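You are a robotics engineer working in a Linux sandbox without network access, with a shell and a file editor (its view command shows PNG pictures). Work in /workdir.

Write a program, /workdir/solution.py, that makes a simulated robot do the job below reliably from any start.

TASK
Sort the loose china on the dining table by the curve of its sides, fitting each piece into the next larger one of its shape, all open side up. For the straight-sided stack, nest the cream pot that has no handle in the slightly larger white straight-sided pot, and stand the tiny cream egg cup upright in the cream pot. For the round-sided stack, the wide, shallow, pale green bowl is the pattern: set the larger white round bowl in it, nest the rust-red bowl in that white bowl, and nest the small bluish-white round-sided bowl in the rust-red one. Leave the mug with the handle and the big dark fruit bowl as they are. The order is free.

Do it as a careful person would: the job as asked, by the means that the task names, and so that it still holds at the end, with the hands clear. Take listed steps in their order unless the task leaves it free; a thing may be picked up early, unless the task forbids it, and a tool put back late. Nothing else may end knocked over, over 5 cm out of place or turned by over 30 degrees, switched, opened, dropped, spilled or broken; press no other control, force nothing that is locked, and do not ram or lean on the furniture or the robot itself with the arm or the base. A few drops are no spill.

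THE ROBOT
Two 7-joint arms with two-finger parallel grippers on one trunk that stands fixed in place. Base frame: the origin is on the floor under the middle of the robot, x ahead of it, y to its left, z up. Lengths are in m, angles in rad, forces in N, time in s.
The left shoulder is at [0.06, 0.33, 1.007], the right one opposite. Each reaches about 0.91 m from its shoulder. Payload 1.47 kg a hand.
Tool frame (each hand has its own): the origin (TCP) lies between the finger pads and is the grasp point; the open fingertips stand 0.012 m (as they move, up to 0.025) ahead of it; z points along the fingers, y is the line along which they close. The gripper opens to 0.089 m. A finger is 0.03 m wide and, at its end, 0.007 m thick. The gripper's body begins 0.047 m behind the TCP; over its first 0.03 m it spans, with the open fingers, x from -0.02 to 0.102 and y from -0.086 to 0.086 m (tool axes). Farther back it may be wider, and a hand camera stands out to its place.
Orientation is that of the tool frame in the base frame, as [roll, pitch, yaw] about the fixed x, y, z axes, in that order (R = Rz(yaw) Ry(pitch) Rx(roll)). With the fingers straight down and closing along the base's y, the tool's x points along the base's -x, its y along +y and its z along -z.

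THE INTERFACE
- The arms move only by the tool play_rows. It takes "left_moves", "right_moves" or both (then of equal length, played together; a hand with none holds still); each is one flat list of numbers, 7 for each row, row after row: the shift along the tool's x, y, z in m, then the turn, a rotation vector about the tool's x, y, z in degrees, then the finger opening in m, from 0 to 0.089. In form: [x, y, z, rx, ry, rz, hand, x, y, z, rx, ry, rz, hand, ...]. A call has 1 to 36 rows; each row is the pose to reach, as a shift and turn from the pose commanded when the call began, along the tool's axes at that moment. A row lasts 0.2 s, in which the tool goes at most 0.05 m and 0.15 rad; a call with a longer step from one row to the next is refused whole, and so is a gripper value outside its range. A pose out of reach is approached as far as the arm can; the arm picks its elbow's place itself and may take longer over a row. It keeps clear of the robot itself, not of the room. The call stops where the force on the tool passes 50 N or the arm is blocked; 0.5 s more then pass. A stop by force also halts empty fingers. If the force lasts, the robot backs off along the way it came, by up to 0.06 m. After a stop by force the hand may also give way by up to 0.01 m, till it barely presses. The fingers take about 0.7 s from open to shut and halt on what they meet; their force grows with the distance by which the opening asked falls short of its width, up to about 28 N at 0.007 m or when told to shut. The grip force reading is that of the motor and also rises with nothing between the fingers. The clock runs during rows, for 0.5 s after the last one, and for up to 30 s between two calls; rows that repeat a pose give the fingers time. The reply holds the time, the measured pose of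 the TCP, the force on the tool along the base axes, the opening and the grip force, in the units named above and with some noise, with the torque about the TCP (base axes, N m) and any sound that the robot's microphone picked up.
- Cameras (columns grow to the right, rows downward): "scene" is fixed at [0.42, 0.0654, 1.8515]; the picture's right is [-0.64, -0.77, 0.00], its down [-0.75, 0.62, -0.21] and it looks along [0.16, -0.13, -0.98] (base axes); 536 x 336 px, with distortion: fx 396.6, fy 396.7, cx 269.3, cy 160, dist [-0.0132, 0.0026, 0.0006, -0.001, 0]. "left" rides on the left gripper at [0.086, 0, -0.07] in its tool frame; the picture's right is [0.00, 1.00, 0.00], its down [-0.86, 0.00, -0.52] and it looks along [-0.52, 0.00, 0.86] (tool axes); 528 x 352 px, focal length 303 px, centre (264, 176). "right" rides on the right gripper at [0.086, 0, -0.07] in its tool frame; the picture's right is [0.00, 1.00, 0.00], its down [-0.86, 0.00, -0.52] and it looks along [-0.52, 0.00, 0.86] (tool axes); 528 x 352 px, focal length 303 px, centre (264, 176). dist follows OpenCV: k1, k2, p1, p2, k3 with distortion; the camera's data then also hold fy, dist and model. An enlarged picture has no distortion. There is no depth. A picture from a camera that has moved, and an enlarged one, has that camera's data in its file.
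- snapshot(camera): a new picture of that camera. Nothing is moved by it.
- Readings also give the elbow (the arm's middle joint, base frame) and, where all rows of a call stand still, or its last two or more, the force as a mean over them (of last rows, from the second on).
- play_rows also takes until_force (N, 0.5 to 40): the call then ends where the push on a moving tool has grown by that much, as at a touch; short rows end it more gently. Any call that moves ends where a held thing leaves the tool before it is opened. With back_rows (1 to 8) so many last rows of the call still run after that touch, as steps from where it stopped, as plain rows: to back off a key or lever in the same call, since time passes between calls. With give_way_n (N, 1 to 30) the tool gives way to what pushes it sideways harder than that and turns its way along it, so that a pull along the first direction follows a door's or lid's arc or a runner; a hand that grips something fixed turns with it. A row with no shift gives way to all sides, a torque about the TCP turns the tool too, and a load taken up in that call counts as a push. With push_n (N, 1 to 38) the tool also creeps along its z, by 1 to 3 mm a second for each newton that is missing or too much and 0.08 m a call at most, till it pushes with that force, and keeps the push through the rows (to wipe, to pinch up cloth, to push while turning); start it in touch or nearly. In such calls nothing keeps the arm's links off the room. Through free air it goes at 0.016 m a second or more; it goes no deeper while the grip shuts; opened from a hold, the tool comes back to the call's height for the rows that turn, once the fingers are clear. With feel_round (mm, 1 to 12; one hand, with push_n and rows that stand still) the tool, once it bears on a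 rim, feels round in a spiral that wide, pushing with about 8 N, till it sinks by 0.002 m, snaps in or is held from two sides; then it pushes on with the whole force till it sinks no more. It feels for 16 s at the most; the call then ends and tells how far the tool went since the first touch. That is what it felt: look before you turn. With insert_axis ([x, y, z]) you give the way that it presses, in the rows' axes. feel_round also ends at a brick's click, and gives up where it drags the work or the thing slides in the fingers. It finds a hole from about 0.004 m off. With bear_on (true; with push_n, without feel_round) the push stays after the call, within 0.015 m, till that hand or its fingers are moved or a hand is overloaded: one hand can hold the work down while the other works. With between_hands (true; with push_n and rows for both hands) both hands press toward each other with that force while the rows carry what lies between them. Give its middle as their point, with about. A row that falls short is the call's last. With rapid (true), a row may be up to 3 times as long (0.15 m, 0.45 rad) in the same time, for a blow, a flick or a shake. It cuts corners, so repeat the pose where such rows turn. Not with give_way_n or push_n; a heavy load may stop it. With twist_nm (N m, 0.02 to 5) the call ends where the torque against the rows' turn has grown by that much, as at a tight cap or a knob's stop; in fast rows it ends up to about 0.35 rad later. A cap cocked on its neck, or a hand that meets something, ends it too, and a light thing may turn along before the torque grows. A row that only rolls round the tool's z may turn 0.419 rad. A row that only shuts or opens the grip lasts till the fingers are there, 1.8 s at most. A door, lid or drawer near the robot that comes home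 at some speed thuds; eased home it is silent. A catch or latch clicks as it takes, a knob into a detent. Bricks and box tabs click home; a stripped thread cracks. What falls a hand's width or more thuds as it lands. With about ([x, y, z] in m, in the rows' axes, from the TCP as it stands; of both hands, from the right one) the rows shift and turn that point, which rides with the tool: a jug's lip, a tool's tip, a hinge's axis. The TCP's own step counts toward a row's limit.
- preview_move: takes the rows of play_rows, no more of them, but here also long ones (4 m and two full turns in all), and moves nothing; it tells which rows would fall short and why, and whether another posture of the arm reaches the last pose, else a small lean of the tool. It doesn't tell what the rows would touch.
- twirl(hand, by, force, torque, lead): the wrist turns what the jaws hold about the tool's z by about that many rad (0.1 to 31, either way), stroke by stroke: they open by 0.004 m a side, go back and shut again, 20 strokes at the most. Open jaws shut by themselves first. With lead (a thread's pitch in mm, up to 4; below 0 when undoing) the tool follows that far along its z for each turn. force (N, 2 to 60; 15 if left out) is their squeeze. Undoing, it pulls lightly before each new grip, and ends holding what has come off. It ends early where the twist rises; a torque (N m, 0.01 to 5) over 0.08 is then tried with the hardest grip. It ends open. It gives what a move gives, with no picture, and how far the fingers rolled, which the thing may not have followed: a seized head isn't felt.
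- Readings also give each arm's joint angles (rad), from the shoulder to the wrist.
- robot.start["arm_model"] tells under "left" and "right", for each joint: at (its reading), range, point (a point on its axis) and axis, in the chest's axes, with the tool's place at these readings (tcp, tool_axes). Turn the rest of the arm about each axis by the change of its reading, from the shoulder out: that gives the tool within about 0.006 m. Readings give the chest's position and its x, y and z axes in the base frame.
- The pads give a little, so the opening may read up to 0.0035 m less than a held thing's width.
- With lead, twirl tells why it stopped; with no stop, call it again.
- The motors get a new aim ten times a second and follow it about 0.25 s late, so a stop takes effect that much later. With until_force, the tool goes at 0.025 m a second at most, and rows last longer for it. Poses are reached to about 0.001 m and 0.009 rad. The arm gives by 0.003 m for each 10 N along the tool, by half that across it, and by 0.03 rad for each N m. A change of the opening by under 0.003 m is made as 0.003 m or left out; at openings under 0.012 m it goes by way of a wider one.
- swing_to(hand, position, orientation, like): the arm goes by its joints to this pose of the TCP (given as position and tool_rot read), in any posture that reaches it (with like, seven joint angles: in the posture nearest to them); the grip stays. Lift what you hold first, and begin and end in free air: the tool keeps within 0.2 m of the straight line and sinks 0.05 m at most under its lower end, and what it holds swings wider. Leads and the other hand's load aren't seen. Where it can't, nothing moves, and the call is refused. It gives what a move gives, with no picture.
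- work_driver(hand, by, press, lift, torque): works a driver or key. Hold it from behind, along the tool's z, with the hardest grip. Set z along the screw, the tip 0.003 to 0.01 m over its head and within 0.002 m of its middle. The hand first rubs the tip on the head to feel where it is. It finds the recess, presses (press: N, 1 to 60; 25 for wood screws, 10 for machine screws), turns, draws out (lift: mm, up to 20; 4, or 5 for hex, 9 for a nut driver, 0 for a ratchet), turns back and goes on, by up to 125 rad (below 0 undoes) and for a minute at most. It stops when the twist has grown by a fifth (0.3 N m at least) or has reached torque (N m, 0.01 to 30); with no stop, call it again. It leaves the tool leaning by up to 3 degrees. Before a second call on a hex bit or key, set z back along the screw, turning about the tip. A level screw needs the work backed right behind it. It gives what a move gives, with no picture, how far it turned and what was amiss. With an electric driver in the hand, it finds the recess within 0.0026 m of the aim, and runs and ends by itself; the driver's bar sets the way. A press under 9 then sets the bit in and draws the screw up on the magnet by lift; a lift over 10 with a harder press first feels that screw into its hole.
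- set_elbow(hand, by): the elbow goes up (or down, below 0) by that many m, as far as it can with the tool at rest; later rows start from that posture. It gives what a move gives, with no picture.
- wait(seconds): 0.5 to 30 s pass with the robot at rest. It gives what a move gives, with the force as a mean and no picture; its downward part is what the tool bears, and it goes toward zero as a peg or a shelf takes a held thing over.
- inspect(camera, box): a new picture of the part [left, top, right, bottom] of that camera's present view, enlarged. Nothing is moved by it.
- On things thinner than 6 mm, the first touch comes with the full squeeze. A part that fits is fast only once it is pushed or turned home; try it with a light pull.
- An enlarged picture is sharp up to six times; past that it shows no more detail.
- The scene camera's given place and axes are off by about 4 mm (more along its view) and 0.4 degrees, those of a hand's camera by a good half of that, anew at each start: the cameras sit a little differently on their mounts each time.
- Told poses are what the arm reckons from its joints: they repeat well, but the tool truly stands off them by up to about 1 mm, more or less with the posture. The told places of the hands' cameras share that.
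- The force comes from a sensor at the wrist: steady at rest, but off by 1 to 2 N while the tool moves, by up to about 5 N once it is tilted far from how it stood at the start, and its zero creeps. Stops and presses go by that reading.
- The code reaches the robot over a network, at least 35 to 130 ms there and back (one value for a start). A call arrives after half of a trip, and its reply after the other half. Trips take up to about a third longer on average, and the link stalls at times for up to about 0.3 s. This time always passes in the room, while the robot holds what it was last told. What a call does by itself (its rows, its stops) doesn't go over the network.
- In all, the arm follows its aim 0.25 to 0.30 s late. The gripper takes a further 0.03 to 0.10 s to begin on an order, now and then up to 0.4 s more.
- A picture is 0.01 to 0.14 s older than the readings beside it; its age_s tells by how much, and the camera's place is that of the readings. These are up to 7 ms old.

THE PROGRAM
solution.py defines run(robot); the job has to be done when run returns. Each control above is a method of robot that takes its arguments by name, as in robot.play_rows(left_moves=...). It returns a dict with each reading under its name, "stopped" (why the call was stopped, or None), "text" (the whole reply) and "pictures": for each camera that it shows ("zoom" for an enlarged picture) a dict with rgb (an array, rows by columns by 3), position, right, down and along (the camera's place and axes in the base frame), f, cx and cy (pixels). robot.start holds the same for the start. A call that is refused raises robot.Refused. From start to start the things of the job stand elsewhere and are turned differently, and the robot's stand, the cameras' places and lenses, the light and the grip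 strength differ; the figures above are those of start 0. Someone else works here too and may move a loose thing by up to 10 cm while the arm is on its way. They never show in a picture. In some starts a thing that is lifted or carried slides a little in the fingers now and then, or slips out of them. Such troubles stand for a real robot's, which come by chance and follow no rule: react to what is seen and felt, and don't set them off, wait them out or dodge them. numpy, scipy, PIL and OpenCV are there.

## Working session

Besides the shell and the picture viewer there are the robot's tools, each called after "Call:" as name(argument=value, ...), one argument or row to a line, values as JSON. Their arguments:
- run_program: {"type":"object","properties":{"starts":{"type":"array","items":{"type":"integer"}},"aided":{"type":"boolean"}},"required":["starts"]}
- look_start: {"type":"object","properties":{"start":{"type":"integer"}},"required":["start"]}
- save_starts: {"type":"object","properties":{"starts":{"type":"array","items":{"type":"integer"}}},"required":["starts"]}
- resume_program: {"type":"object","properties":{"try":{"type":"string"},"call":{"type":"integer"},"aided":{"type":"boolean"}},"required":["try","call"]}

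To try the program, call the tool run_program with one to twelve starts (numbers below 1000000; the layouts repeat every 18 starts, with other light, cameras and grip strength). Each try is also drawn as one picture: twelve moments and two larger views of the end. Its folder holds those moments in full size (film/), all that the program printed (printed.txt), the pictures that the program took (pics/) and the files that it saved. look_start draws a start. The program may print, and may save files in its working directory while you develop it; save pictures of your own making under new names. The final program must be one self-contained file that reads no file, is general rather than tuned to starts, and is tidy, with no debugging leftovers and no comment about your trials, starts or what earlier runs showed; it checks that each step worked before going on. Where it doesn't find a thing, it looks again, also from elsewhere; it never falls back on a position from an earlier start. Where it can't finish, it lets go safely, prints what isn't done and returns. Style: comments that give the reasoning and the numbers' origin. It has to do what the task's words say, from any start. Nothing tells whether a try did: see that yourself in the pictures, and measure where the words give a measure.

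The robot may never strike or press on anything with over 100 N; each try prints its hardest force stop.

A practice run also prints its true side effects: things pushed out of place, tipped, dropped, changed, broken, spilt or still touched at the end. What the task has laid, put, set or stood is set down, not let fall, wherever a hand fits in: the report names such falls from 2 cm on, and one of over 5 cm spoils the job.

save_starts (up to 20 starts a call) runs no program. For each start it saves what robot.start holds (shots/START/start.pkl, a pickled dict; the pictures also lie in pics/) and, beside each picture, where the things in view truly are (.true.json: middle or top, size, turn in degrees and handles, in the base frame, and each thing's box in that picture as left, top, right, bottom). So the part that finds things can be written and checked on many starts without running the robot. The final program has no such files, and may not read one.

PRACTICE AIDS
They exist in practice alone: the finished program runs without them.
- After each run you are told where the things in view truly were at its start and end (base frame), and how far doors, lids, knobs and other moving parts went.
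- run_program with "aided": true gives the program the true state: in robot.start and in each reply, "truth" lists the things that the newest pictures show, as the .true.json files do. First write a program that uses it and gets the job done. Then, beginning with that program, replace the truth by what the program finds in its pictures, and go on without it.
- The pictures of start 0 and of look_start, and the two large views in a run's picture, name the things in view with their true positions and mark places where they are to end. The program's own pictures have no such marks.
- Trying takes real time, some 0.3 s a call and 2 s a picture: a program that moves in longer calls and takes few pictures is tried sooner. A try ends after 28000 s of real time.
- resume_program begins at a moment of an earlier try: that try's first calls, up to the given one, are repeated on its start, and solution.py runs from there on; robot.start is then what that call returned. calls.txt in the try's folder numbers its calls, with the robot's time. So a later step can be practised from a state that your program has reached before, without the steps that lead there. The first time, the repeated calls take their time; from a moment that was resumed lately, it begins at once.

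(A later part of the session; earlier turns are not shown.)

Call:
run_program(
  starts=[1,2,4,5,10,12],
  aided=true,
)

```text
start 1: the program ran to its end; ended at 306 s after 214 calls; force stops 0; side effects: none; picture: runs/013_start1/film.png
truly, at the start (base frame, m): sugar pot middle [0.68, -0.14, 0.788], turned 22.0 degrees; sugar basin1 top [0.82, -0.21, 0.765], turned 90.0 degrees; egg cup middle [0.579, -0.193, 0.784], turned -80.0 degrees; counter sugar top [0.68, -0.14, 0.765], turned 22.0 degrees; cereal bowl middle [0.68, -0.33, 0.788], turned 90.0 degrees; pasta bowl4 top [0.86, 0.01, 0.767], turned 90.0 degrees; soup bowl middle [0.607, 0.118, 0.791], turned 96.0 degrees; cereal bowl4 top [0.68, -0.33, 0.767], turned 90.0 degrees; dessert dish middle [0.856, -0.352, 0.783], turned 109.0 degrees; soup bowl3 top [0.607, 0.118, 0.767], turned 96.0 degrees
truly, at the end (base frame, m): sugar pot middle [0.815, -0.212, 0.793], turned 72.0 degrees; sugar basin1 top [0.815, -0.208, 0.765], turned 91.0 degrees; egg cup middle [0.817, -0.209, 0.794], turned -155.0 degrees; counter sugar top [0.815, -0.212, 0.77], turned 72.0 degrees; cereal bowl middle [0.857, 0.008, 0.795], turned 172.0 degrees; pasta bowl4 top [0.86, 0.01, 0.767], turned 90.0 degrees; soup bowl middle [0.855, 0.008, 0.805], turned 162.0 degrees; cereal bowl4 top [0.857, 0.008, 0.774], turned 172.0 degrees; dessert dish middle [0.858, 0.012, 0.804], turned -180.0 degrees; soup bowl3 top [0.855, 0.008, 0.781], turned 162.0 degrees; napkin middle [0.729, -0.548, 0.761], its own corners [[0.868, -0.685, 0.761], [0.858, -0.41, 0.762], [0.591, -0.411, 0.766], [0.591, -0.689, 0.761]], 99% lying open
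truly, parts that move: right dining table drawer slides from 0 (shut) to 605 (open) mm: 0 at the start, 0 to 0 on the way, 0 at the end; left dining table drawer slides from 0 (shut) to 605 (open) mm: 0 at the start, 0 to 0 on the way, 0 at the end
236 0.0 | [0.856, -0.352, 0.783] tilt 0 z [0.76, 0.806] 
   #202 t282.7 play_ r 6r p[0.8004, -0.3463, 0.8176] F[0.2, 0.1, 0.0] q[-0.3, 1.1, 0.7, 1.1, -1.3, 1.2, 2.2] op 0.0236 0.1 | [0.856, -0.352, 0.783] tilt 0 z [0.76, 0.806] 
   #203 t284.0 play_ r 1r p[0.8003, -0.3464, 0.8177] F[0.2, -0.4, 0.3] q[-0.3, 1.1, 0.7, 1.1, -1.3, 1.2, 2.2] op 0.0076 27.5 | [0.856, -0.349, 0.784] tilt 1 z [0.759, 0.808] 
   #204 t285.3 play_ r 3r p[0.7997, -0.3463, 0.8373] F[0.2, 0.1, -1.8] q[-0.3, 1.1, 0.8, 1.1, -1.3, 1.2, 2.2] op 0.0076 28.0 | [0.855, -0.349, 0.803] tilt 1 z [0.779, 0.828] 
     fit #205 small bluish-white bowl at [ 0.853 -0.348  0.825] moved [-1.2  3.4 -0.2] tilt 2.0 score 0.60 seen 0.68 err [-1.4  0.2 -0.5] true tilt 1
   #206 t287.2 play_ r 4r p[0.8001, -0.3463, 0.9149] F[0.0, 0.1, -1.5] q[-0.2, 1.0, 0.8, 1.0, -1.2, 1.3, 2.0] op 0.0076 27.5 | [0.854, -0.348, 0.88] tilt 1 z [0.855, 0.904] 
   #207 t291.5 play_ r 14r p[0.8302, -0.0271, 0.9163] F[-0.1, 0.2, -1.6] q[0.2, 1.3, 1.0, 0.6, -1.2, 1.1, 1.1] op 0.0076 28.0 | [0.855, 0.021, 0.881] tilt 1 z [0.857, 0.905] 
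     fit #208 small bluish-white bowl at [0.854 0.02  0.904] moved [-0.8  0.1  0.6] tilt 0.4 score 0.70 seen 0.69 err [-2.  -0.8  0.1] true tilt 1
     fit #208 rust-red bowl at [0.857 0.013 0.835] moved [ 3.7 -8.2 -0.1] tilt 0.1 score 0.67 seen 0.39 err [-1.5 -0.3 -0.6] true tilt 0
   #209 t293.7 play_ r 1r p[0.8357, -0.03, 0.9153] F[0.1, 0.4, -1.5] q[0.2, 1.3, 1.0, 0.5, -1.2, 1.1, 1.1] op 0.0076 27.9 | [0.86, 0.018, 0.88] tilt 1 z [0.856, 0.904] 
   #210 t298.6 play_ r 21r p[0.8365, -0.0304, 0.8402] F[0.5, 0.8, -0.4] q[0.1, 1.4, 0.9, 0.6, -1.2, 0.9, 1.2] op 0.0076 28.2 | [0.861, 0.018, 0.805] tilt 1 z [0.781, 0.829] stopped in row 21 (right hand): the force on the t
   #211 t299.6 play_ r 1r p[0.837, -0.0304, 0.8416] F[0.5, 0.0, 1.2] q[0.1, 1.4, 0.9, 0.6, -1.2, 0.9, 1.2] op 0.0164 0.1 | [0.859, 0.014, 0.805] tilt 0 z [0.782, 0.828] 
   #212 t301.9 play_ r 8r p[0.832, -0.0511, 0.9233] F[0.2, 0.2, 0.2] q[0.1, 1.2, 0.9, 0.7, -1.2, 1.0, 1.1] op 0.0168 0.1 | [0.858, 0.012, 0.804] tilt 0 z [0.781, 0.827] 
     fit #213 small bluish-white bowl at [0.857 0.01  0.828] moved [  2.9 -10.5   0.7] tilt 1.3 score 0.80 seen 0.72 err [-1.3 -1.1  0.7] true tilt 0
   #214 t305.7 swing r 0r p[0.3802, -0.5801, 1.0304] F[-0.1, 0.3, -0.3] q[-2.3, 0.9, 2.1, 2.1, -0.7, 1.6, 0.6] op 0.0168 0.1 | [0.858, 0.012, 0.804] tilt 0 z [0.781, 0.827] 
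robot t 305.7 calls 214 cpu 51 real 542

start 2: the program ran to its end; ended at 252 s after 178 calls; force stops 0; side effects: none; picture: runs/013_start2/film.png
truly, at the start (base frame, m): sugar pot middle [0.536, -0.037, 0.788], turned -85.0 degrees; sugar basin1 top [0.821, -0.138, 0.765], turned 3.0 degrees; egg cup middle [0.588, 0.055, 0.784], turned 166.0 degrees; counter sugar top [0.536, -0.037, 0.765], turned -85.0 degrees; cereal bowl middle [0.63, -0.23, 0.788], turned 90.0 degrees; pasta bowl4 top [0.81, 0.11, 0.767], turned 90.0 degrees; soup bowl middle [0.605, 0.188, 0.791], turned 100.0 degrees; cereal bowl4 top [0.63, -0.23, 0.767], turned 90.0 degrees; dessert dish middle [0.817, -0.265, 0.783], turned 2.0 degrees; soup bowl3 top [0.605, 0.188, 0.767], turned 100.0 degrees
truly, at the end (base frame, m): sugar pot middle [0.816, -0.132, 0.793], turned -35.0 degrees; sugar basin1 top [0.815, -0.132, 0.765], turned 4.0 degrees; egg cup middle [0.818, -0.134, 0.794], turned 176.0 degrees; counter sugar top [0.816, -0.132, 0.77], turned -35.0 degrees; cereal bowl middle [0.809, 0.105, 0.795], turned 108.0 degrees; pasta bowl4 top [0.81, 0.11, 0.767], turned 90.0 degrees; soup bowl middle [0.808, 0.102, 0.805], turned 135.0 degrees; cereal bowl4 top [0.809, 0.105, 0.774], turned 108.0 degrees; dessert dish middle [0.814, 0.105, 0.804], turned -12.0 degrees; soup bowl3 top [0.808, 0.102, 0.781], turned 135.0 degrees; napkin middle [0.679, -0.448, 0.761], its own corners [[0.818, -0.585, 0.761], [0.808, -0.31, 0.762], [0.541, -0.311, 0.766], [0.541, -0.589, 0.761]], 99% lying open; napkin middle [0.697, 0.453, 0.761], its own corners [[0.867, 0.32, 0.762], [0.833, 0.6, 0.764], [0.547, 0.575, 0.761], [0.58, 0.296, 0.761]], 100% lying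 open
truly, parts that move: right dining table drawer slides from 0 (shut) to 605 (open) mm: 0 at the start, 0 to 0 on the way, 0 at the end; left dining table drawer slides from 0 (shut) to 605 (open) mm: 0 at the start, 0 to 0 on the way, 0 at the end
 0.0241 0.0 | [0.816, -0.265, 0.783] tilt 0 z [0.76, 0.806] 
   #166 t230.9 play_ r 6r p[0.818, -0.3231, 0.8204] F[-0.3, 0.3, -0.2] q[-0.7, 1.4, 1.2, 1.2, -1.1, 0.8, 0.2] op 0.0241 0.1 | [0.816, -0.265, 0.783] tilt 0 z [0.76, 0.806] 
   #167 t232.2 play_ r 1r p[0.8183, -0.3228, 0.8214] F[-0.1, 0.5, 0.2] q[-0.7, 1.4, 1.2, 1.2, -1.1, 0.8, 0.2] op 0.0052 26.8 | [0.812, -0.267, 0.784] tilt 3 z [0.758, 0.811] 
   #168 t233.4 play_ r 3r p[0.8178, -0.3228, 0.8405] F[-0.5, 0.3, -1.4] q[-0.7, 1.3, 1.3, 1.2, -1.1, 0.8, 0.2] op 0.0052 26.2 | [0.812, -0.268, 0.8] tilt 2 z [0.775, 0.826] 
     fit #169 small bluish-white bowl at [ 0.812 -0.27   0.825] moved [-5.3 -2.6 -2.4] tilt 2.8 score 0.72 seen 0.65 err [ 0.9 -2.1  1.9] true tilt 2
   #170 t235.1 play_ r 4r p[0.8185, -0.322, 0.9181] F[0.1, 0.0, -1.1] q[-0.7, 1.3, 1.4, 1.1, -1.0, 1.0, 0.1] op 0.0052 26.5 | [0.81, -0.266, 0.879] tilt 1 z [0.855, 0.903] 
   #171 t239.1 play_ r 16r p[0.7876, 0.054, 0.917] F[-0.6, 0.1, -1.5] q[0.2, 1.2, 1.0, 0.7, -1.2, 1.0, 1.1] op 0.0052 26.5 | [0.803, 0.108, 0.878] tilt 1 z [0.854, 0.902] 
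     fit #172 small bluish-white bowl at [0.803 0.105 0.903] moved [ 0.3 -0.4  0.3] tilt 0.7 score 0.74 seen 0.65 err [ 0.6 -3.1  1.9] true tilt 1
     fit #172 rust-red bowl at [0.81  0.105 0.835] moved [ 7.5 -1.   0.1] tilt 0.3 score 0.79 seen 0.39 err [ 2.3 -6.1 -0.4] true tilt 0
   #173 t240.5 play_ r 1r p[0.7957, 0.0582, 0.9154] F[-0.1, 0.1, -1.7] q[0.4, 1.3, 1.0, 0.4, -1.2, 1.1, 1.0] op 0.0052 26.5 | [0.811, 0.113, 0.877] tilt 1 z [0.852, 0.901] 
   #174 t245.3 play_ r 21r p[0.7971, 0.0588, 0.845] F[-0.1, 0.8, -0.1] q[0.3, 1.4, 0.8, 0.6, -1.1, 0.9, 1.1] op 0.0052 26.5 | [0.813, 0.113, 0.806] tilt 1 z [0.782, 0.831] stopped in row 21 (right hand): the force on the t
   #175 t246.3 play_ r 1r p[0.7969, 0.0586, 0.8465] F[0.0, 0.1, 2.5] q[0.3, 1.4, 0.8, 0.6, -1.1, 0.9, 1.1] op 0.0137 0.1 | [0.814, 0.108, 0.806] tilt 0 z [0.783, 0.829] 
   #176 t248.6 play_ r 8r p[0.7958, 0.036, 0.9273] F[-0.1, 0.1, -0.1] q[0.2, 1.2, 0.9, 0.7, -1.1, 1.0, 1.1] op 0.0141 0.0 | [0.814, 0.105, 0.804] tilt 0 z [0.781, 0.827] 
     fit #177 small bluish-white bowl at [0.815 0.102 0.828] moved [12.  -3.6  0.5] tilt 1.9 score 0.80 seen 0.72 err [ 0.2 -1.9  0.6] true tilt 0
   #178 t252.4 swing r 0r p[0.3798, -0.5804, 1.0301] F[-0.1, 0.5, 0.3] q[-2.3, 0.9, 2.1, 2.1, -0.7, 1.6, 0.6] op 0.0141 0.1 | [0.814, 0.105, 0.804] tilt 0 z [0.781, 0.827] 
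robot t 252.4 calls 178 cpu 31 real 432

start 4: the program ran to its end; ended at 256 s after 189 calls; force stops 0; side effects: none; picture: runs/013_start4/film.png
truly, at the start (base frame, m): sugar pot middle [0.587, 0.036, 0.788], turned -4.0 degrees; sugar basin1 top [0.738, 0.031, 0.765], turned -105.0 degrees; egg cup middle [0.612, 0.176, 0.784], turned 151.0 degrees; counter sugar top [0.587, 0.036, 0.765], turned -4.0 degrees; cereal bowl middle [0.572, -0.111, 0.788], turned -4.0 degrees; pasta bowl4 top [0.81, 0.21, 0.767], turned 90.0 degrees; soup bowl middle [0.578, 0.312, 0.791], turned 99.0 degrees; cereal bowl4 top [0.572, -0.111, 0.767], turned -4.0 degrees; dessert dish middle [0.851, -0.243, 0.783], turned 9.0 degrees; soup bowl3 top [0.578, 0.312, 0.767], turned 99.0 degrees; sugar basin middle [0.738, 0.031, 0.79], turned -105.0 degrees; napkin middle [0.679, -0.348, 0.761], its own corners [[0.818, -0.485, 0.761], [0.808, -0.21, 0.762], [0.541, -0.211, 0.766], [0.541, -0.489, 0.761]], 99% lying open
truly, at the end (base frame, m): sugar pot middle [0.731, 0.03, 0.793], turned 74.0 degrees; sugar basin1 top [0.733, 0.034, 0.765], turned -105.0 degrees; egg cup middle [0.735, 0.03, 0.794], turned 88.0 degrees; counter sugar top [0.731, 0.03, 0.77], turned 74.0 degrees; cereal bowl middle [0.807, 0.213, 0.795], turned 71.0 degrees; pasta bowl4 top [0.81, 0.21, 0.767], turned 90.0 degrees; soup bowl middle [0.804, 0.215, 0.805], turned 147.0 degrees; cereal bowl4 top [0.807, 0.213, 0.774], turned 71.0 degrees; dessert dish middle [0.805, 0.22, 0.804], turned 52.0 degrees; soup bowl3 top [0.804, 0.215, 0.781], turned 147.0 degrees; napkin middle [0.697, 0.552, 0.761], its own corners [[0.867, 0.42, 0.762], [0.833, 0.7, 0.764], [0.547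, 0.674, 0.761], [0.58, 0.396, 0.761]], 100% lying open
truly, parts that move: right dining table drawer slides from 0 (shut) to 605 (open) mm: 0 at the start, 0 to 0 on the way, 0 at the end
 1.3, 0.3] op 0.0244 0.1 | [0.581, -0.002, 0.783] tilt 0 z [0.76, 0.806] 
   #177 t235.4 play_ l 6r p[0.6132, 0.0471, 0.8158] F[0.1, -0.1, 0.4] q[-0.4, 1.2, 1.3, 1.4, -0.9, 1.2, 0.3] op 0.0244 0.0 | [0.581, -0.002, 0.783] tilt 0 z [0.76, 0.806] 
   #178 t236.7 play_ l 1r p[0.6133, 0.0468, 0.8166] F[-0.7, -1.3, 2.3] q[-0.4, 1.2, 1.3, 1.4, -0.9, 1.2, 0.3] op 0.0071 25.5 | [0.583, 0.001, 0.783] tilt 0 z [0.76, 0.806] 
   #179 t237.9 play_ l 3r p[0.6136, 0.0469, 0.8354] F[0.2, 0.0, -1.3] q[-0.4, 1.2, 1.3, 1.4, -0.9, 1.3, 0.3] op 0.0071 25.8 | [0.584, 0.002, 0.8] tilt 2 z [0.774, 0.826] 
     fit #180 small bluish-white bowl at [0.585 0.002 0.821] moved [ 1.1  1.8 -2.1] tilt 1.7 score 0.61 seen 0.71 err [ 1.6  2.  -1.5] true tilt 2
   #181 t240.5 play_ l 4r p[0.614, 0.047, 0.9137] F[-0.3, -0.1, -1.3] q[-0.4, 1.1, 1.4, 1.3, -0.8, 1.4, 0.3] op 0.0071 25.8 | [0.584, 0.001, 0.88] tilt 1 z [0.855, 0.904] 
   #182 t243.9 play_ l 14r p[0.7643, 0.2348, 0.9151] F[0.1, -0.1, -0.9] q[-0.5, 0.9, 1.0, 1.3, -0.8, 1.0, 1.5] op 0.0071 26.4 | [0.811, 0.207, 0.881] tilt 1 z [0.856, 0.905] 
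     fit #183 small bluish-white bowl at [0.813 0.21  0.902] moved [ 2.6  0.7 -0.6] tilt 0.6 score 0.62 seen 0.75 err [ 2.2  2.9 -1.9] true tilt 1
     fit #183 rust-red bowl at [0.81  0.22  0.835] moved [-1.   9.7  0.5] tilt 0.2 score 0.71 seen 0.56 err [ 1.2  8.6 -0. ] true tilt 0
   #184 t245.2 play_ l 1r p[0.7662, 0.242, 0.9145] F[0.1, -0.2, -1.1] q[-0.5, 0.9, 1.0, 1.3, -0.8, 1.0, 1.5] op 0.0071 25.7 | [0.813, 0.214, 0.881] tilt 1 z [0.857, 0.905] 
   #185 t249.3 play_ l 21r p[0.7648, 0.2429, 0.855] F[0.0, 0.0, -0.9] q[-0.5, 1.0, 1.0, 1.3, -0.9, 0.9, 1.6] op 0.0071 26.1 | [0.812, 0.215, 0.821] tilt 1 z [0.796, 0.846] stopped in row 17 (left hand): the force on the to
   #186 t250.3 play_ l 1r p[0.7655, 0.2422, 0.8569] F[1.1, -1.3, 3.1] q[-0.5, 1.0, 1.0, 1.3, -0.9, 0.9, 1.6] op 0.016 0.0 | [0.809, 0.217, 0.807] tilt 8 z [0.776, 0.839] 
   #187 t252.5 play_ l 8r p[0.7426, 0.2527, 0.9368] F[0.2, 0.3, 0.2] q[-0.6, 0.9, 1.1, 1.4, -0.8, 1.0, 1.5] op 0.0164 0.1 | [0.805, 0.22, 0.804] tilt 0 z [0.781, 0.827] 
     fit #188 small bluish-white bowl at [0.807 0.225 0.828] moved [-4.6 15.5  1.5] tilt 0.8 score 0.80 seen 1.00 err [1.4 5.2 1.5] true tilt 0
   #189 t255.6 swing l 0r p[0.3796, 0.5798, 1.0293] F[0.2, 0.4, 0.6] q[-2.3, 0.9, 2.1, 2.1, -0.7, 1.6, 0.6] op 0.0164 0.1 | [0.805, 0.22, 0.804] tilt 0 z [0.781, 0.827] 
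robot t 255.6 calls 189 cpu 32 real 440

start 5: the program ran to its end; ended at 233 s after 170 calls; force stops 0; side effects: none; picture: runs/013_start5/film.png
truly, at the start (base frame, m): sugar pot middle [0.604, -0.084, 0.788], turned 19.0 degrees; sugar basin1 top [0.743, -0.072, 0.765], turned -167.0 degrees; egg cup middle [0.59, 0.035, 0.784], turned -152.0 degrees; counter sugar top [0.604, -0.084, 0.765], turned 19.0 degrees; cereal bowl middle [0.607, -0.228, 0.788], turned -176.0 degrees; pasta bowl4 top [0.81, 0.11, 0.767], turned 90.0 degrees; soup bowl middle [0.562, 0.186, 0.791], turned 176.0 degrees; cereal bowl4 top [0.607, -0.228, 0.767], turned -176.0 degrees; dessert dish middle [0.799, -0.217, 0.783], turned 160.0 degrees; soup bowl3 top [0.562, 0.186, 0.767], turned 176.0 degrees; sugar basin middle [0.743, -0.072, 0.79], turned -167.0 degrees; pasta bowl middle [0.81, 0.11, 0.783], turned 90.0 degrees
truly, at the end (base frame, m): sugar pot middle [0.738, -0.075, 0.793], turned 100.0 degrees; sugar basin1 top [0.738, -0.073, 0.765], turned -168.0 degrees; egg cup middle [0.742, -0.075, 0.794], turned -83.0 degrees; counter sugar top [0.738, -0.075, 0.77], turned 100.0 degrees; cereal bowl middle [0.802, 0.111, 0.795], turned -148.0 degrees; pasta bowl4 top [0.81, 0.11, 0.767], turned 90.0 degrees; soup bowl middle [0.8, 0.112, 0.805], turned -106.0 degrees; cereal bowl4 top [0.802, 0.111, 0.774], turned -148.0 degrees; dessert dish middle [0.806, 0.113, 0.804], turned 179.0 degrees; soup bowl3 top [0.8, 0.112, 0.781], turned -106.0 degrees; napkin middle [0.679, -0.448, 0.761], its own corners [[0.818, -0.585, 0.761], [0.808, -0.31, 0.762], [0.541, -0.311, 0.766], [0.541, -0.589, 0.761]], 99% lying open; napkin middle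 [0.697, 0.453, 0.761], its own corners [[0.867, 0.32, 0.762], [0.833, 0.6, 0.764], [0.547, 0.575, 0.761], [0.58, 0.296, 0.761]], 100% lying open
truly, parts that move: right dining table drawer slides from 0 (shut) to 605 (open) mm: 0 at the start, 0 to 0 on the way, 0 at the end; left dining table drawer slides from 0 (shut) to 605 (open) mm: 0 at the start, 0 to 0 on the way, 0 at the end
, 1.5] op 0.0235 0.1 | [0.598, -0.04, 0.783] tilt 0 z [0.76, 0.806] 
   #158 t212.9 play_ l 6r p[0.5766, 0.006, 0.8174] F[0.0, -1.2, 0.1] q[-0.4, 0.9, 1.1, 1.8, -0.9, 0.8, 1.5] op 0.0235 0.0 | [0.598, -0.04, 0.783] tilt 0 z [0.76, 0.806] 
   #159 t214.2 play_ l 1r p[0.5767, 0.0059, 0.8176] F[-0.1, -1.5, 0.7] q[-0.4, 0.9, 1.1, 1.8, -0.9, 0.8, 1.5] op 0.0068 27.7 | [0.599, -0.042, 0.784] tilt 1 z [0.759, 0.808] 
   #160 t215.4 play_ l 3r p[0.5766, 0.006, 0.8371] F[0.0, -1.1, -1.2] q[-0.4, 0.9, 1.1, 1.8, -0.9, 0.8, 1.5] op 0.0068 27.7 | [0.599, -0.042, 0.802] tilt 3 z [0.777, 0.828] 
     fit #161 small bluish-white bowl at [ 0.601 -0.046  0.827] moved [ 2.4 -2.8  0.1] tilt 2.5 score 0.64 seen 0.80 err [ 1.4 -3.1  1.6] true tilt 3
   #162 t216.9 play_ l 3r p[0.5759, 0.007, 0.9108] F[-0.1, -1.1, -1.2] q[-0.5, 0.8, 1.3, 1.8, -0.8, 0.9, 1.5] op 0.0068 28.3 | [0.6, -0.042, 0.878] tilt 0 z [0.855, 0.901] 
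   #163 t219.5 play_ l 9r p[0.7505, 0.1191, 0.9109] F[0.0, -0.7, -1.4] q[-0.3, 0.9, 0.9, 1.2, -0.9, 1.0, 2.0] op 0.0068 27.7 | [0.803, 0.104, 0.878] tilt 0 z [0.854, 0.901] 
     fit #164 small bluish-white bowl at [0.805 0.103 0.902] moved [-0.9  0.1 -0.8] tilt 0.2 score 0.63 seen 0.81 err [ 2.1 -2.3  1. ] true tilt 0
     fit #164 rust-red bowl at [0.81  0.113 0.835] moved [3.3 8.4 0.1] tilt 0.5 score 0.72 seen 0.54 err [ 0.8  1.5 -0.4] true tilt 0
   #165 t221.0 play_ l 1r p[0.7602, 0.1281, 0.9109] F[0.4, -0.5, -1.3] q[-0.2, 1.0, 0.9, 1.2, -0.9, 1.1, 1.9] op 0.0068 27.8 | [0.813, 0.114, 0.878] tilt 1 z [0.854, 0.901] 
   #166 t225.5 play_ l 21r p[0.7606, 0.1263, 0.843] F[0.3, -0.7, -1.5] q[-0.2, 1.0, 0.8, 1.2, -0.9, 0.9, 2.0] op 0.0068 28.4 | [0.813, 0.112, 0.81] tilt 1 z [0.785, 0.834] stopped in row 20 (left hand): the force on the to
   #167 t226.9 play_ l 1r p[0.761, 0.1264, 0.8445] F[2.0, -1.0, 1.5] q[-0.2, 1.0, 0.8, 1.2, -0.9, 0.9, 2.0] op 0.0156 0.0 | [0.81, 0.112, 0.805] tilt 2 z [0.779, 0.831] 
   #168 t229.3 play_ l 8r p[0.7356, 0.1328, 0.9253] F[0.3, -0.6, 0.1] q[-0.3, 0.8, 0.9, 1.3, -0.8, 1.0, 2.0] op 0.016 0.1 | [0.806, 0.113, 0.804] tilt 0 z [0.781, 0.827] 
     fit #169 small bluish-white bowl at [0.808 0.111 0.829] moved [1.9 6.9 1.6] tilt 0.3 score 0.81 seen 0.92 err [ 2.2 -2.1  1.6] true tilt 0
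   #170 t232.6 swing l 0r p[0.3794, 0.5802, 1.0302] F[0.0, 0.5, -0.4] q[-2.3, 0.9, 2.1, 2.1, -0.7, 1.6, 0.6] op 0.016 0.1 | [0.806, 0.113, 0.804] tilt 0 z [0.781, 0.827] 
robot t 232.6 calls 170 cpu 29 real 397

start 10: the program ran to its end; ended at 434 s after 301 calls; force stops 0; side effects: none; picture: runs/013_start10/film.png
truly, at the start (base frame, m): sugar pot middle [0.578, -0.012, 0.788], turned -23.0 degrees; sugar basin1 top [0.812, -0.059, 0.765], turned 45.0 degrees; egg cup middle [0.576, 0.123, 0.784], turned 180.0 degrees; counter sugar top [0.578, -0.012, 0.765], turned -23.0 degrees; cereal bowl middle [0.555, -0.18, 0.788], turned 90.0 degrees; pasta bowl4 top [0.81, 0.16, 0.767], turned 90.0 degrees; soup bowl middle [0.596, 0.24, 0.791], turned 94.0 degrees; cereal bowl4 top [0.555, -0.18, 0.767], turned 90.0 degrees; dessert dish middle [0.795, -0.21, 0.783], turned 16.0 degrees; soup bowl3 top [0.596, 0.24, 0.767], turned 94.0 degrees
truly, at the end (base frame, m): sugar pot middle [0.811, -0.066, 0.793], turned -94.0 degrees; egg cup middle [0.815, -0.057, 0.794], turned 100.0 degrees; counter sugar top [0.811, -0.066, 0.77], turned -94.0 degrees; cereal bowl middle [0.797, 0.157, 0.795], turned -175.0 degrees; pasta bowl4 top [0.81, 0.16, 0.767], turned 90.0 degrees; soup bowl middle [0.795, 0.156, 0.805], turned 150.0 degrees; cereal bowl4 top [0.797, 0.157, 0.774], turned -175.0 degrees; dessert dish middle [0.801, 0.154, 0.804], turned -54.0 degrees; soup bowl3 top [0.795, 0.156, 0.781], turned 150.0 degrees; napkin middle [0.697, 0.503, 0.761], its own corners [[0.867, 0.37, 0.762], [0.833, 0.65, 0.764], [0.547, 0.625, 0.761], [0.58, 0.346, 0.761]], 100% lying open; napkin middle [0.679, -0.398, 0.761], its own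 corners [[0.818, -0.535, 0.761], [0.808, -0.26, 0.762], [0.541, -0.261, 0.766], [0.541, -0.539, 0.761]], 99% lying open
truly, parts that move: right dining table drawer slides from 0 (shut) to 605 (open) mm: 0 at the start, 0 to 0 on the way, 0 at the end; left dining table drawer slides from 0 (shut) to 605 (open) mm: 0 at the start, 0 to 0 on the way, 0 at the end
 0.0237 0.1 | [0.628, 0.035, 0.783] tilt 0 z [0.76, 0.806] 
   #289 t414.8 play_ l 6r p[0.6075, -0.0134, 0.8179] F[0.6, -0.1, -0.1] q[0.0, 1.1, 1.0, 1.3, -1.1, 1.4, 0.7] op 0.0237 0.0 | [0.628, 0.035, 0.783] tilt 0 z [0.76, 0.806] 
   #290 t416.1 play_ l 1r p[0.608, -0.0134, 0.8191] F[0.1, 0.5, 2.5] q[0.1, 1.1, 1.0, 1.3, -1.2, 1.4, 0.7] op 0.0072 22.8 | [0.632, 0.035, 0.784] tilt 3 z [0.758, 0.811] 
   #291 t417.3 play_ l 3r p[0.6077, -0.0128, 0.8382] F[0.2, -0.3, -2.1] q[0.0, 1.1, 1.1, 1.3, -1.1, 1.5, 0.6] op 0.0072 22.9 | [0.631, 0.035, 0.802] tilt 4 z [0.774, 0.83] 
     fit #292 small bluish-white bowl at [0.637 0.035 0.826] moved [ 4.9 -0.2  0.1] tilt 4.3 score 0.65 seen 0.79 err [ 4.1 -0.9  1.5] true tilt 4
   #293 t418.9 play_ l 3r p[0.6073, -0.0136, 0.9096] F[0.2, -0.2, -2.1] q[0.1, 1.0, 1.1, 1.2, -1.1, 1.6, 0.6] op 0.0072 23.2 | [0.634, 0.036, 0.872] tilt 1 z [0.848, 0.896] 
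   #294 t421.7 play_ l 10r p[0.7513, 0.1468, 0.9101] F[0.3, -0.5, -1.7] q[-0.4, 1.1, 1.2, 1.2, -1.2, 1.2, -0.5] op 0.0072 22.6 | [0.806, 0.162, 0.87] tilt 1 z [0.845, 0.895] 
     fit #295 small bluish-white bowl at [0.807 0.16  0.896] moved [ 1.3  0.6 -6.1] tilt 1.8 score 0.67 seen 0.80 err [ 1.2 -2.7  2.6] true tilt 1
     fit #295 rust-red bowl at [0.804 0.153 0.835] moved [-1.9 -5.8  0.3] tilt 0.1 score 0.82 seen 0.51 err [ 0.4 -9.4 -0.2] true tilt 0
   #296 t423.1 play_ l 1r p[0.7522, 0.1396, 0.909] F[0.1, -1.0, -1.9] q[-0.3, 1.1, 1.2, 1.2, -1.2, 1.2, -0.5] op 0.0072 23.4 | [0.807, 0.156, 0.869] tilt 1 z [0.846, 0.893] 
   #297 t427.1 play_ l 19r p[0.7538, 0.1409, 0.8525] F[0.7, 0.0, -1.7] q[-0.3, 1.1, 1.1, 1.3, -1.3, 1.1, -0.4] op 0.0072 23.3 | [0.808, 0.157, 0.813] tilt 1 z [0.789, 0.838] stopped in row 17 (left hand): the force on the to
   #298 t428.1 play_ l 1r p[0.7538, 0.1407, 0.854] F[1.8, 0.1, 1.9] q[-0.3, 1.1, 1.1, 1.3, -1.3, 1.1, -0.4] op 0.0159 0.0 | [0.805, 0.156, 0.806] tilt 2 z [0.78, 0.831] 
   #299 t430.4 play_ l 8r p[0.7256, 0.1355, 0.9331] F[0.0, -0.6, -0.1] q[-0.4, 1.0, 1.2, 1.4, -1.2, 1.2, -0.4] op 0.0165 0.0 | [0.801, 0.154, 0.804] tilt 0 z [0.781, 0.827] 
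     fit #300 small bluish-white bowl at [0.804 0.152 0.828] moved [-2.3 -6.1  1. ] tilt 0.4 score 0.80 seen 1.00 err [ 2.9 -1.5  1. ] true tilt 0
   #301 t433.7 swing l 0r p[0.3797, 0.5797, 1.0308] F[0.1, -0.1, -0.4] q[-2.3, 0.9, 2.1, 2.1, -0.7, 1.6, 0.7] op 0.0165 0.1 | [0.801, 0.154, 0.804] tilt 0 z [0.781, 0.827] 
robot t 433.7 calls 301 cpu 51 real 753

start 12: the program ran to its end; ended at 252 s after 172 calls; force stops 0; side effects: none; picture: runs/013_start12/film.png
truly, at the start (base frame, m): sugar pot middle [0.611, -0.113, 0.788], turned 107.0 degrees; sugar basin1 top [0.794, -0.13, 0.765], turned -2.0 degrees; egg cup middle [0.706, -0.024, 0.784], turned 139.0 degrees; counter sugar top [0.611, -0.113, 0.765], turned 107.0 degrees; cereal bowl middle [0.68, -0.28, 0.788], turned 90.0 degrees; pasta bowl4 top [0.86, 0.06, 0.767], turned 90.0 degrees; soup bowl middle [0.617, 0.106, 0.791], turned -168.0 degrees; cereal bowl4 top [0.68, -0.28, 0.767], turned 90.0 degrees; dessert dish middle [0.886, -0.345, 0.783], turned -97.0 degrees; soup bowl3 top [0.617, 0.106, 0.767], turned -168.0 degrees
truly, at the end (base frame, m): sugar pot middle [0.797, -0.134, 0.793], turned 31.0 degrees; sugar basin1 top [0.794, -0.133, 0.765], turned -7.0 degrees; egg cup middle [0.799, -0.131, 0.794], turned 102.0 degrees; counter sugar top [0.797, -0.134, 0.77], turned 31.0 degrees; cereal bowl middle [0.856, 0.07, 0.795], turned 118.0 degrees; pasta bowl4 top [0.86, 0.06, 0.767], turned 90.0 degrees; soup bowl middle [0.855, 0.071, 0.805], turned -73.0 degrees; cereal bowl4 top [0.856, 0.07, 0.774], turned 118.0 degrees; dessert dish middle [0.858, 0.075, 0.804], turned -78.0 degrees; soup bowl3 top [0.855, 0.071, 0.781], turned -73.0 degrees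; napkin middle [0.729, -0.498, 0.761], its own corners [[0.868, -0.635, 0.761], [0.858, -0.36, 0.762], [0.591, -0.361, 0.766], [0.591, -0.639, 0.761]], 99% lying open
truly, parts that move: right dining table drawer slides from 0 (shut) to 605 (open) mm: 0 at the start, 0 to 0 on the way, 0 at the end; left dining table drawer slides from 0 (shut) to 605 (open) mm: 0 at the start, 0 to 0 on the way, 0 at the end
0, 0.9, 0.3] op 0.0235 0.1 | [0.638, -0.021, 0.783] tilt 0 z [0.76, 0.806] 
   #160 t231.6 play_ l 6r p[0.6658, 0.0264, 0.8188] F[0.7, 0.9, -0.3] q[-0.5, 1.2, 1.2, 1.5, -1.0, 0.8, 0.3] op 0.0235 0.1 | [0.638, -0.021, 0.783] tilt 0 z [0.76, 0.806] 
   #161 t232.9 play_ l 1r p[0.6656, 0.0264, 0.8186] F[0.7, 0.7, -0.2] q[-0.5, 1.2, 1.2, 1.5, -1.0, 0.8, 0.3] op 0.0073 27.8 | [0.638, -0.021, 0.783] tilt 0 z [0.76, 0.807] 
   #162 t234.2 play_ l 3r p[0.6651, 0.0261, 0.8385] F[0.9, 0.9, -1.8] q[-0.5, 1.2, 1.2, 1.5, -1.0, 0.8, 0.3] op 0.0073 27.8 | [0.637, -0.021, 0.803] tilt 0 z [0.78, 0.827] 
     fit #163 small bluish-white bowl at [ 0.64  -0.022  0.827] moved [-0.1  1.2  0.5] tilt 0.6 score 0.64 seen 0.78 err [ 2.9 -1.   1.3] true tilt 0
   #164 t236.0 play_ l 4r p[0.6657, 0.0273, 0.9147] F[0.6, 0.4, -1.8] q[-0.5, 1.1, 1.3, 1.5, -0.9, 1.0, 0.3] op 0.0073 27.8 | [0.638, -0.02, 0.879] tilt 0 z [0.856, 0.902] 
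   #165 t239.1 play_ l 11r p[0.8222, 0.1015, 0.9134] F[0.4, -0.4, -2.2] q[0.0, 1.1, 0.8, 0.7, -1.0, 1.1, 1.3] op 0.0073 28.6 | [0.859, 0.061, 0.877] tilt 1 z [0.854, 0.901] 
     fit #166 small bluish-white bowl at [0.859 0.064 0.907] moved [-1.1  0.9  5.4] tilt 2.8 score 0.62 seen 0.74 err [-0.1  4.2  5.9] true tilt 1
     fit #166 rust-red bowl at [0.862 0.068 0.836] moved [1.2 3.3 0.5] tilt 0.3 score 0.80 seen 0.43 err [3.6 6.3 0. ] true tilt 0
   #167 t240.6 play_ l 1r p[0.829, 0.103, 0.912] F[0.4, 0.8, -2.3] q[0.0, 1.2, 0.8, 0.7, -1.0, 1.1, 1.3] op 0.0073 28.3 | [0.865, 0.06, 0.878] tilt 2 z [0.853, 0.904] 
   #168 t245.1 play_ l 22r p[0.8279, 0.1027, 0.8434] F[0.5, 0.2, -2.3] q[-0.0, 1.2, 0.8, 0.8, -1.0, 0.9, 1.4] op 0.0073 28.2 | [0.864, 0.06, 0.809] tilt 2 z [0.784, 0.835] stopped in row 19 (left hand): the force on the to
   #169 t246.2 play_ l 1r p[0.8281, 0.1026, 0.846] F[0.8, -1.0, 0.9] q[-0.0, 1.2, 0.8, 0.8, -1.0, 0.9, 1.4] op 0.0165 0.0 | [0.864, 0.066, 0.806] tilt 4 z [0.777, 0.835] 
   #170 t248.4 play_ l 8r p[0.8146, 0.1242, 0.9252] F[0.5, 0.4, -0.8] q[-0.1, 1.1, 0.9, 0.9, -1.0, 1.0, 1.3] op 0.0168 0.0 | [0.858, 0.075, 0.804] tilt 0 z [0.781, 0.827] 
     fit #171 small bluish-white bowl at [0.861 0.076 0.828] moved [ 0.9 10.9  1.1] tilt 1.1 score 0.81 seen 0.85 err [3.5 0.3 1.1] true tilt 0
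   #172 t252.2 swing l 0r p[0.3801, 0.5801, 1.0301] F[0.8, -0.1, 0.1] q[-2.3, 0.9, 2.1, 2.1, -0.7, 1.6, 0.6] op 0.0168 0.1 | [0.858, 0.075, 0.804] tilt 0 z [0.781, 0.827] 
robot t 252.2 calls 172 cpu 36 real 423
```

```bash
cd /workdir; sed -i "s/print('\\\\n'\*40)/print('='*1600)/" dev/wrap.py; grep -c "'='\*1600" dev/wrap.py; for i in 1 2 4 5 10 12; do echo "== $i"; grep -v '^ *#\|fit #\|^$' runs/013_start$i/printed.txt | cut -c1-150 | sed 's/^The .* arm //' | tr '\n' ';' | sed 's/;  PLAN/ /g; s/;/\n/g'; done
```

```text
1
== 1
sets the cream pot in the white pot.  right side 1 slant 10 pick 17 put 69 cost 2.2
sets the egg cup in the cream pot.  right side -1 slant 15 pick 55 put -21 cost 3.0
   preview right hand would fall short: row 18, 19, 20, 21 (row 18: the arm would meet the other arm
 short by 0.005 m and 0.0 rad
 another posture of
  rejected right 1 0.3490658503988659 3.934979642990873
   preview right hand would fall short: row 18, 19, 20, 21 (row 18: the arm would meet the other arm
 short by 0.013 m and 0.0 rad
 another posture of
  rejected right -1 0.3490658503988659 4.256630879095219
   preview right hand would fall short: row 18, 19, 20, 21 (row 18: the arm would meet the other arm
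 short by 0.005 m and 0.0 rad
 another posture of
  rejected right 1 0.4363323129985824 4.35823781472037
   preview right hand would fall short: row 18, 19, 20, 21 (row 18: the arm would meet the other arm
 short by 0.006 m and 0.0 rad
 another posture of
  rejected right -1 0.4363323129985824 4.4300366019102775
   preview right hand would fall short: row 18, 19, 20, 21 (row 18: the arm would meet the other arm
 short by 0.009 m and 0.0 rad
 another posture of
  rejected right 1 0.5235987755982988 4.858775634479959
   preview right hand would fall short: row 18, 19, 20, 21 (row 18: the arm would meet the other arm
 short by 0.009 m and 0.0 rad
 another posture of
  rejected right -1 0.5235987755982988 4.9109770186545285
Trying again: no arm can bring the white bowl to its place.
sets the white bowl in the pale green bowl.  right side 1 slant 20 pick -0 put 83 cost 3.8
sets the rust-red bowl in the white bowl.  left side 1 slant 25 pick -41 put 28 cost 4.3
Trying again: the left arm was stopped: stopped in row 7 (left hand): the held thing left the tool
 the commanded pose is now the measured one.
sets the rust-red bowl in the white bowl.  left side 1 slant 25 pick -16 put 28 cost 4.6
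   preview right hand would fall short: row 17, 18, 19, 20, 21, 22 (row 17: the arm would meet the other arm
 short by 0.006 m and 0.0 rad
 another po
  rejected right 1 0.5235987755982988 5.376198826232081
   preview right hand would fall short: row 17, 18, 19, 20, 21, 22 (row 17: the arm would meet the other arm
 short by 0.011 m and 0.0 rad
 another po
  rejected right -1 0.5235987755982988 5.576198826232078
   preview right hand would fall short: row 18, 19, 20, 21, 22 (row 18: the arm would meet the other arm
 short by 0.018 m and 0.0 rad
 another postur
  rejected right 1 0.6108652381980153 5.9511104267616535
   preview right hand would fall short: row 17, 18, 19, 20, 21, 22 (row 17: the arm would meet the other arm
 short by 0.012 m and 0.0 rad
 another po
  rejected right -1 0.6108652381980153 6.018730031049141
Trying again: no arm can bring the small bluish-white bowl to its place.
   preview right hand would fall short: row 17, 18, 19, 20, 21, 22 (row 17: the arm would meet the other arm
 short by 0.005 m and 0.0 rad
 another po
  rejected right 1 0.5235987755982988 5.267201483785605
   preview right hand would fall short: row 17, 18, 19, 20, 21, 22 (row 17: the arm would meet the other arm
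 short by 0.009 m and 0.0 rad
 another po
  rejected right -1 0.5235987755982988 5.567201483785608
   preview right hand would fall short: row 17, 18, 19, 20, 21, 22 (row 17: the arm would meet the other arm
 short by 0.005 m and 0.0 rad
 another po
  rejected right 1 0.6108652381980153 5.8811657741436
   preview right hand would fall short: row 17, 18, 19, 20, 21, 22 (row 17: the arm would meet the other arm
 short by 0.013 m and 0.0 rad
 another po
  rejected right -1 0.6108652381980153 5.982583146513128
Trying again: no arm can bring the small bluish-white bowl to its place.
   preview right hand would fall short: row 17, 18, 19, 20, 21, 22 (row 17: the arm would meet the other arm
 short by 0.004 m and 0.0 rad
 another po
  rejected right 1 0.5235987755982988 5.394363973926642
sets the small bluish-white bowl in the rust-red bowl.  right side -1 slant 30 pick -91 put -26 cost 5.6
robot t 305.7 calls 214 cpu 51 real 542
== 2
sets the cream pot in the white pot.  right side 1 slant 15 pick 2 put 54 cost 2.9
sets the egg cup in the cream pot.  right side 1 slant 20 pick 16 put 34 cost 3.3
sets the white bowl in the pale green bowl.  left side -1 slant 0 pick -135 put -116 cost 1.0
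sets the rust-red bowl in the white bowl.  left side 1 slant 0 pick 25 put 63 cost 0.6
sets the small bluish-white bowl in the rust-red bowl.  right side -1 slant 30 pick 4 put -20 cost 5.8
Putting it back: the small bluish-white bowl does not go down into its place.
Trying again: the small bluish-white bowl does not go down into its place.
sets the small bluish-white bowl in the rust-red bowl.  right side -1 slant 30 pick 4 put -20 cost 5.8
robot t 252.4 calls 178 cpu 31 real 432
== 4
sets the cream pot in the white pot.  left side -1 slant 0 pick -29 put -113 cost 0.8
Trying again: the cream pot is not where it was.
sets the cream pot in the white pot.  left side 1 slant 0 pick -17 put 57 cost 0.8
sets the egg cup in the cream pot.  left side -1 slant 5 pick -15 put -74 cost 1.9
sets the white bowl in the pale green bowl.  left side 1 slant 0 pick -30 put 41 cost 0.3
sets the rust-red bowl in the white bowl.  left side 1 slant 0 pick 8 put 51 cost 0.5
leaves the small bluish-white bowl for the other one.  right side 1 slant 0 pick 76 put 22 cost 1.3
sets the small bluish-white bowl in the rust-red bowl.  left side 1 slant 0 pick -33 put 61 cost 0.5
robot t 255.6 calls 189 cpu 32 real 440
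== 5
sets the cream pot in the white pot.  right side 1 slant 0 pick 24 put 101 cost 0.6
sets the egg cup in the cream pot.  right side 1 slant 0 pick 35 put 101 cost 1.3
sets the white bowl in the pale green bowl.  left side 1 slant 0 pick 14 put 43 cost 0.4
sets the rust-red bowl in the white bowl.  left side 1 slant 0 pick -26 put 53 cost 0.4
leaves the small bluish-white bowl for the other one.  right side 1 slant 0 pick 58 put 28 cost 0.2
sets the small bluish-white bowl in the rust-red bowl.  left side 1 slant 0 pick 25 put 73 cost 0.8
robot t 232.6 calls 170 cpu 29 real 397
== 10
sets the cream pot in the white pot.  right side -1 slant 20 pick 52 put -20 cost 3.4
sets the egg cup in the cream pot.  right side -1 slant 25 pick 71 put -10 cost 4.0
sets the white bowl in the pale green bowl.  left side 1 slant 0 pick -15 put 77 cost 0.7
sets the rust-red bowl in the white bowl.  left side 1 slant 0 pick 10 put 67 cost 0.7
leaves the small bluish-white bowl for the other one.  right side 1 slant 0 pick 59 put 43 cost 0.2
sets the small bluish-white bowl in the rust-red bowl.  left side -1 slant 0 pick -28 put -103 cost 0.6
Putting it back: the small bluish-white bowl does not go down into its place.
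Trying again: the small bluish-white bowl does not go down into its place.
sets the small bluish-white bowl in the rust-red bowl.  left side -1 slant 0 pick -27 put -102 cost 0.5
Putting it back: the small bluish-white bowl does not go down into its place.
Trying again: the small bluish-white bowl does not go down into its place.
sets the small bluish-white bowl in the rust-red bowl.  left side -1 slant 0 pick -28 put -103 cost 0.6
Putting it back: the small bluish-white bowl does not go down into its place.
Trying again: the small bluish-white bowl does not go down into its place.
sets the small bluish-white bowl in the rust-red bowl.  left side -1 slant 0 pick -28 put -83 cost 0.6
Putting it back: the small bluish-white bowl does not go down into its place.
Trying again: the small bluish-white bowl does not go down into its place.
sets the small bluish-white bowl in the rust-red bowl.  left side -1 slant 0 pick -28 put -73 cost 0.6
robot t 433.7 calls 301 cpu 51 real 753
== 12
sets the cream pot in the white pot.  right side -1 slant 5 pick 22 put -55 cost 1.9
sets the egg cup in the cream pot.  right side -1 slant 15 pick 25 put -5 cost 2.6
sets the white bowl in the pale green bowl.  left side 1 slant 20 pick 16 put 41 cost 4.2
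sets the rust-red bowl in the white bowl.  left side 1 slant 15 pick -52 put 42 cost 3.5
leaves the small bluish-white bowl for the other one.  right side 1 slant 10 pick 69 put 18 cost 3.0
sets the small bluish-white bowl in the rust-red bowl.  left side 1 slant 20 pick -31 put 42 cost 3.7
robot t 252.2 calls 172 cpu 36 real 423
```

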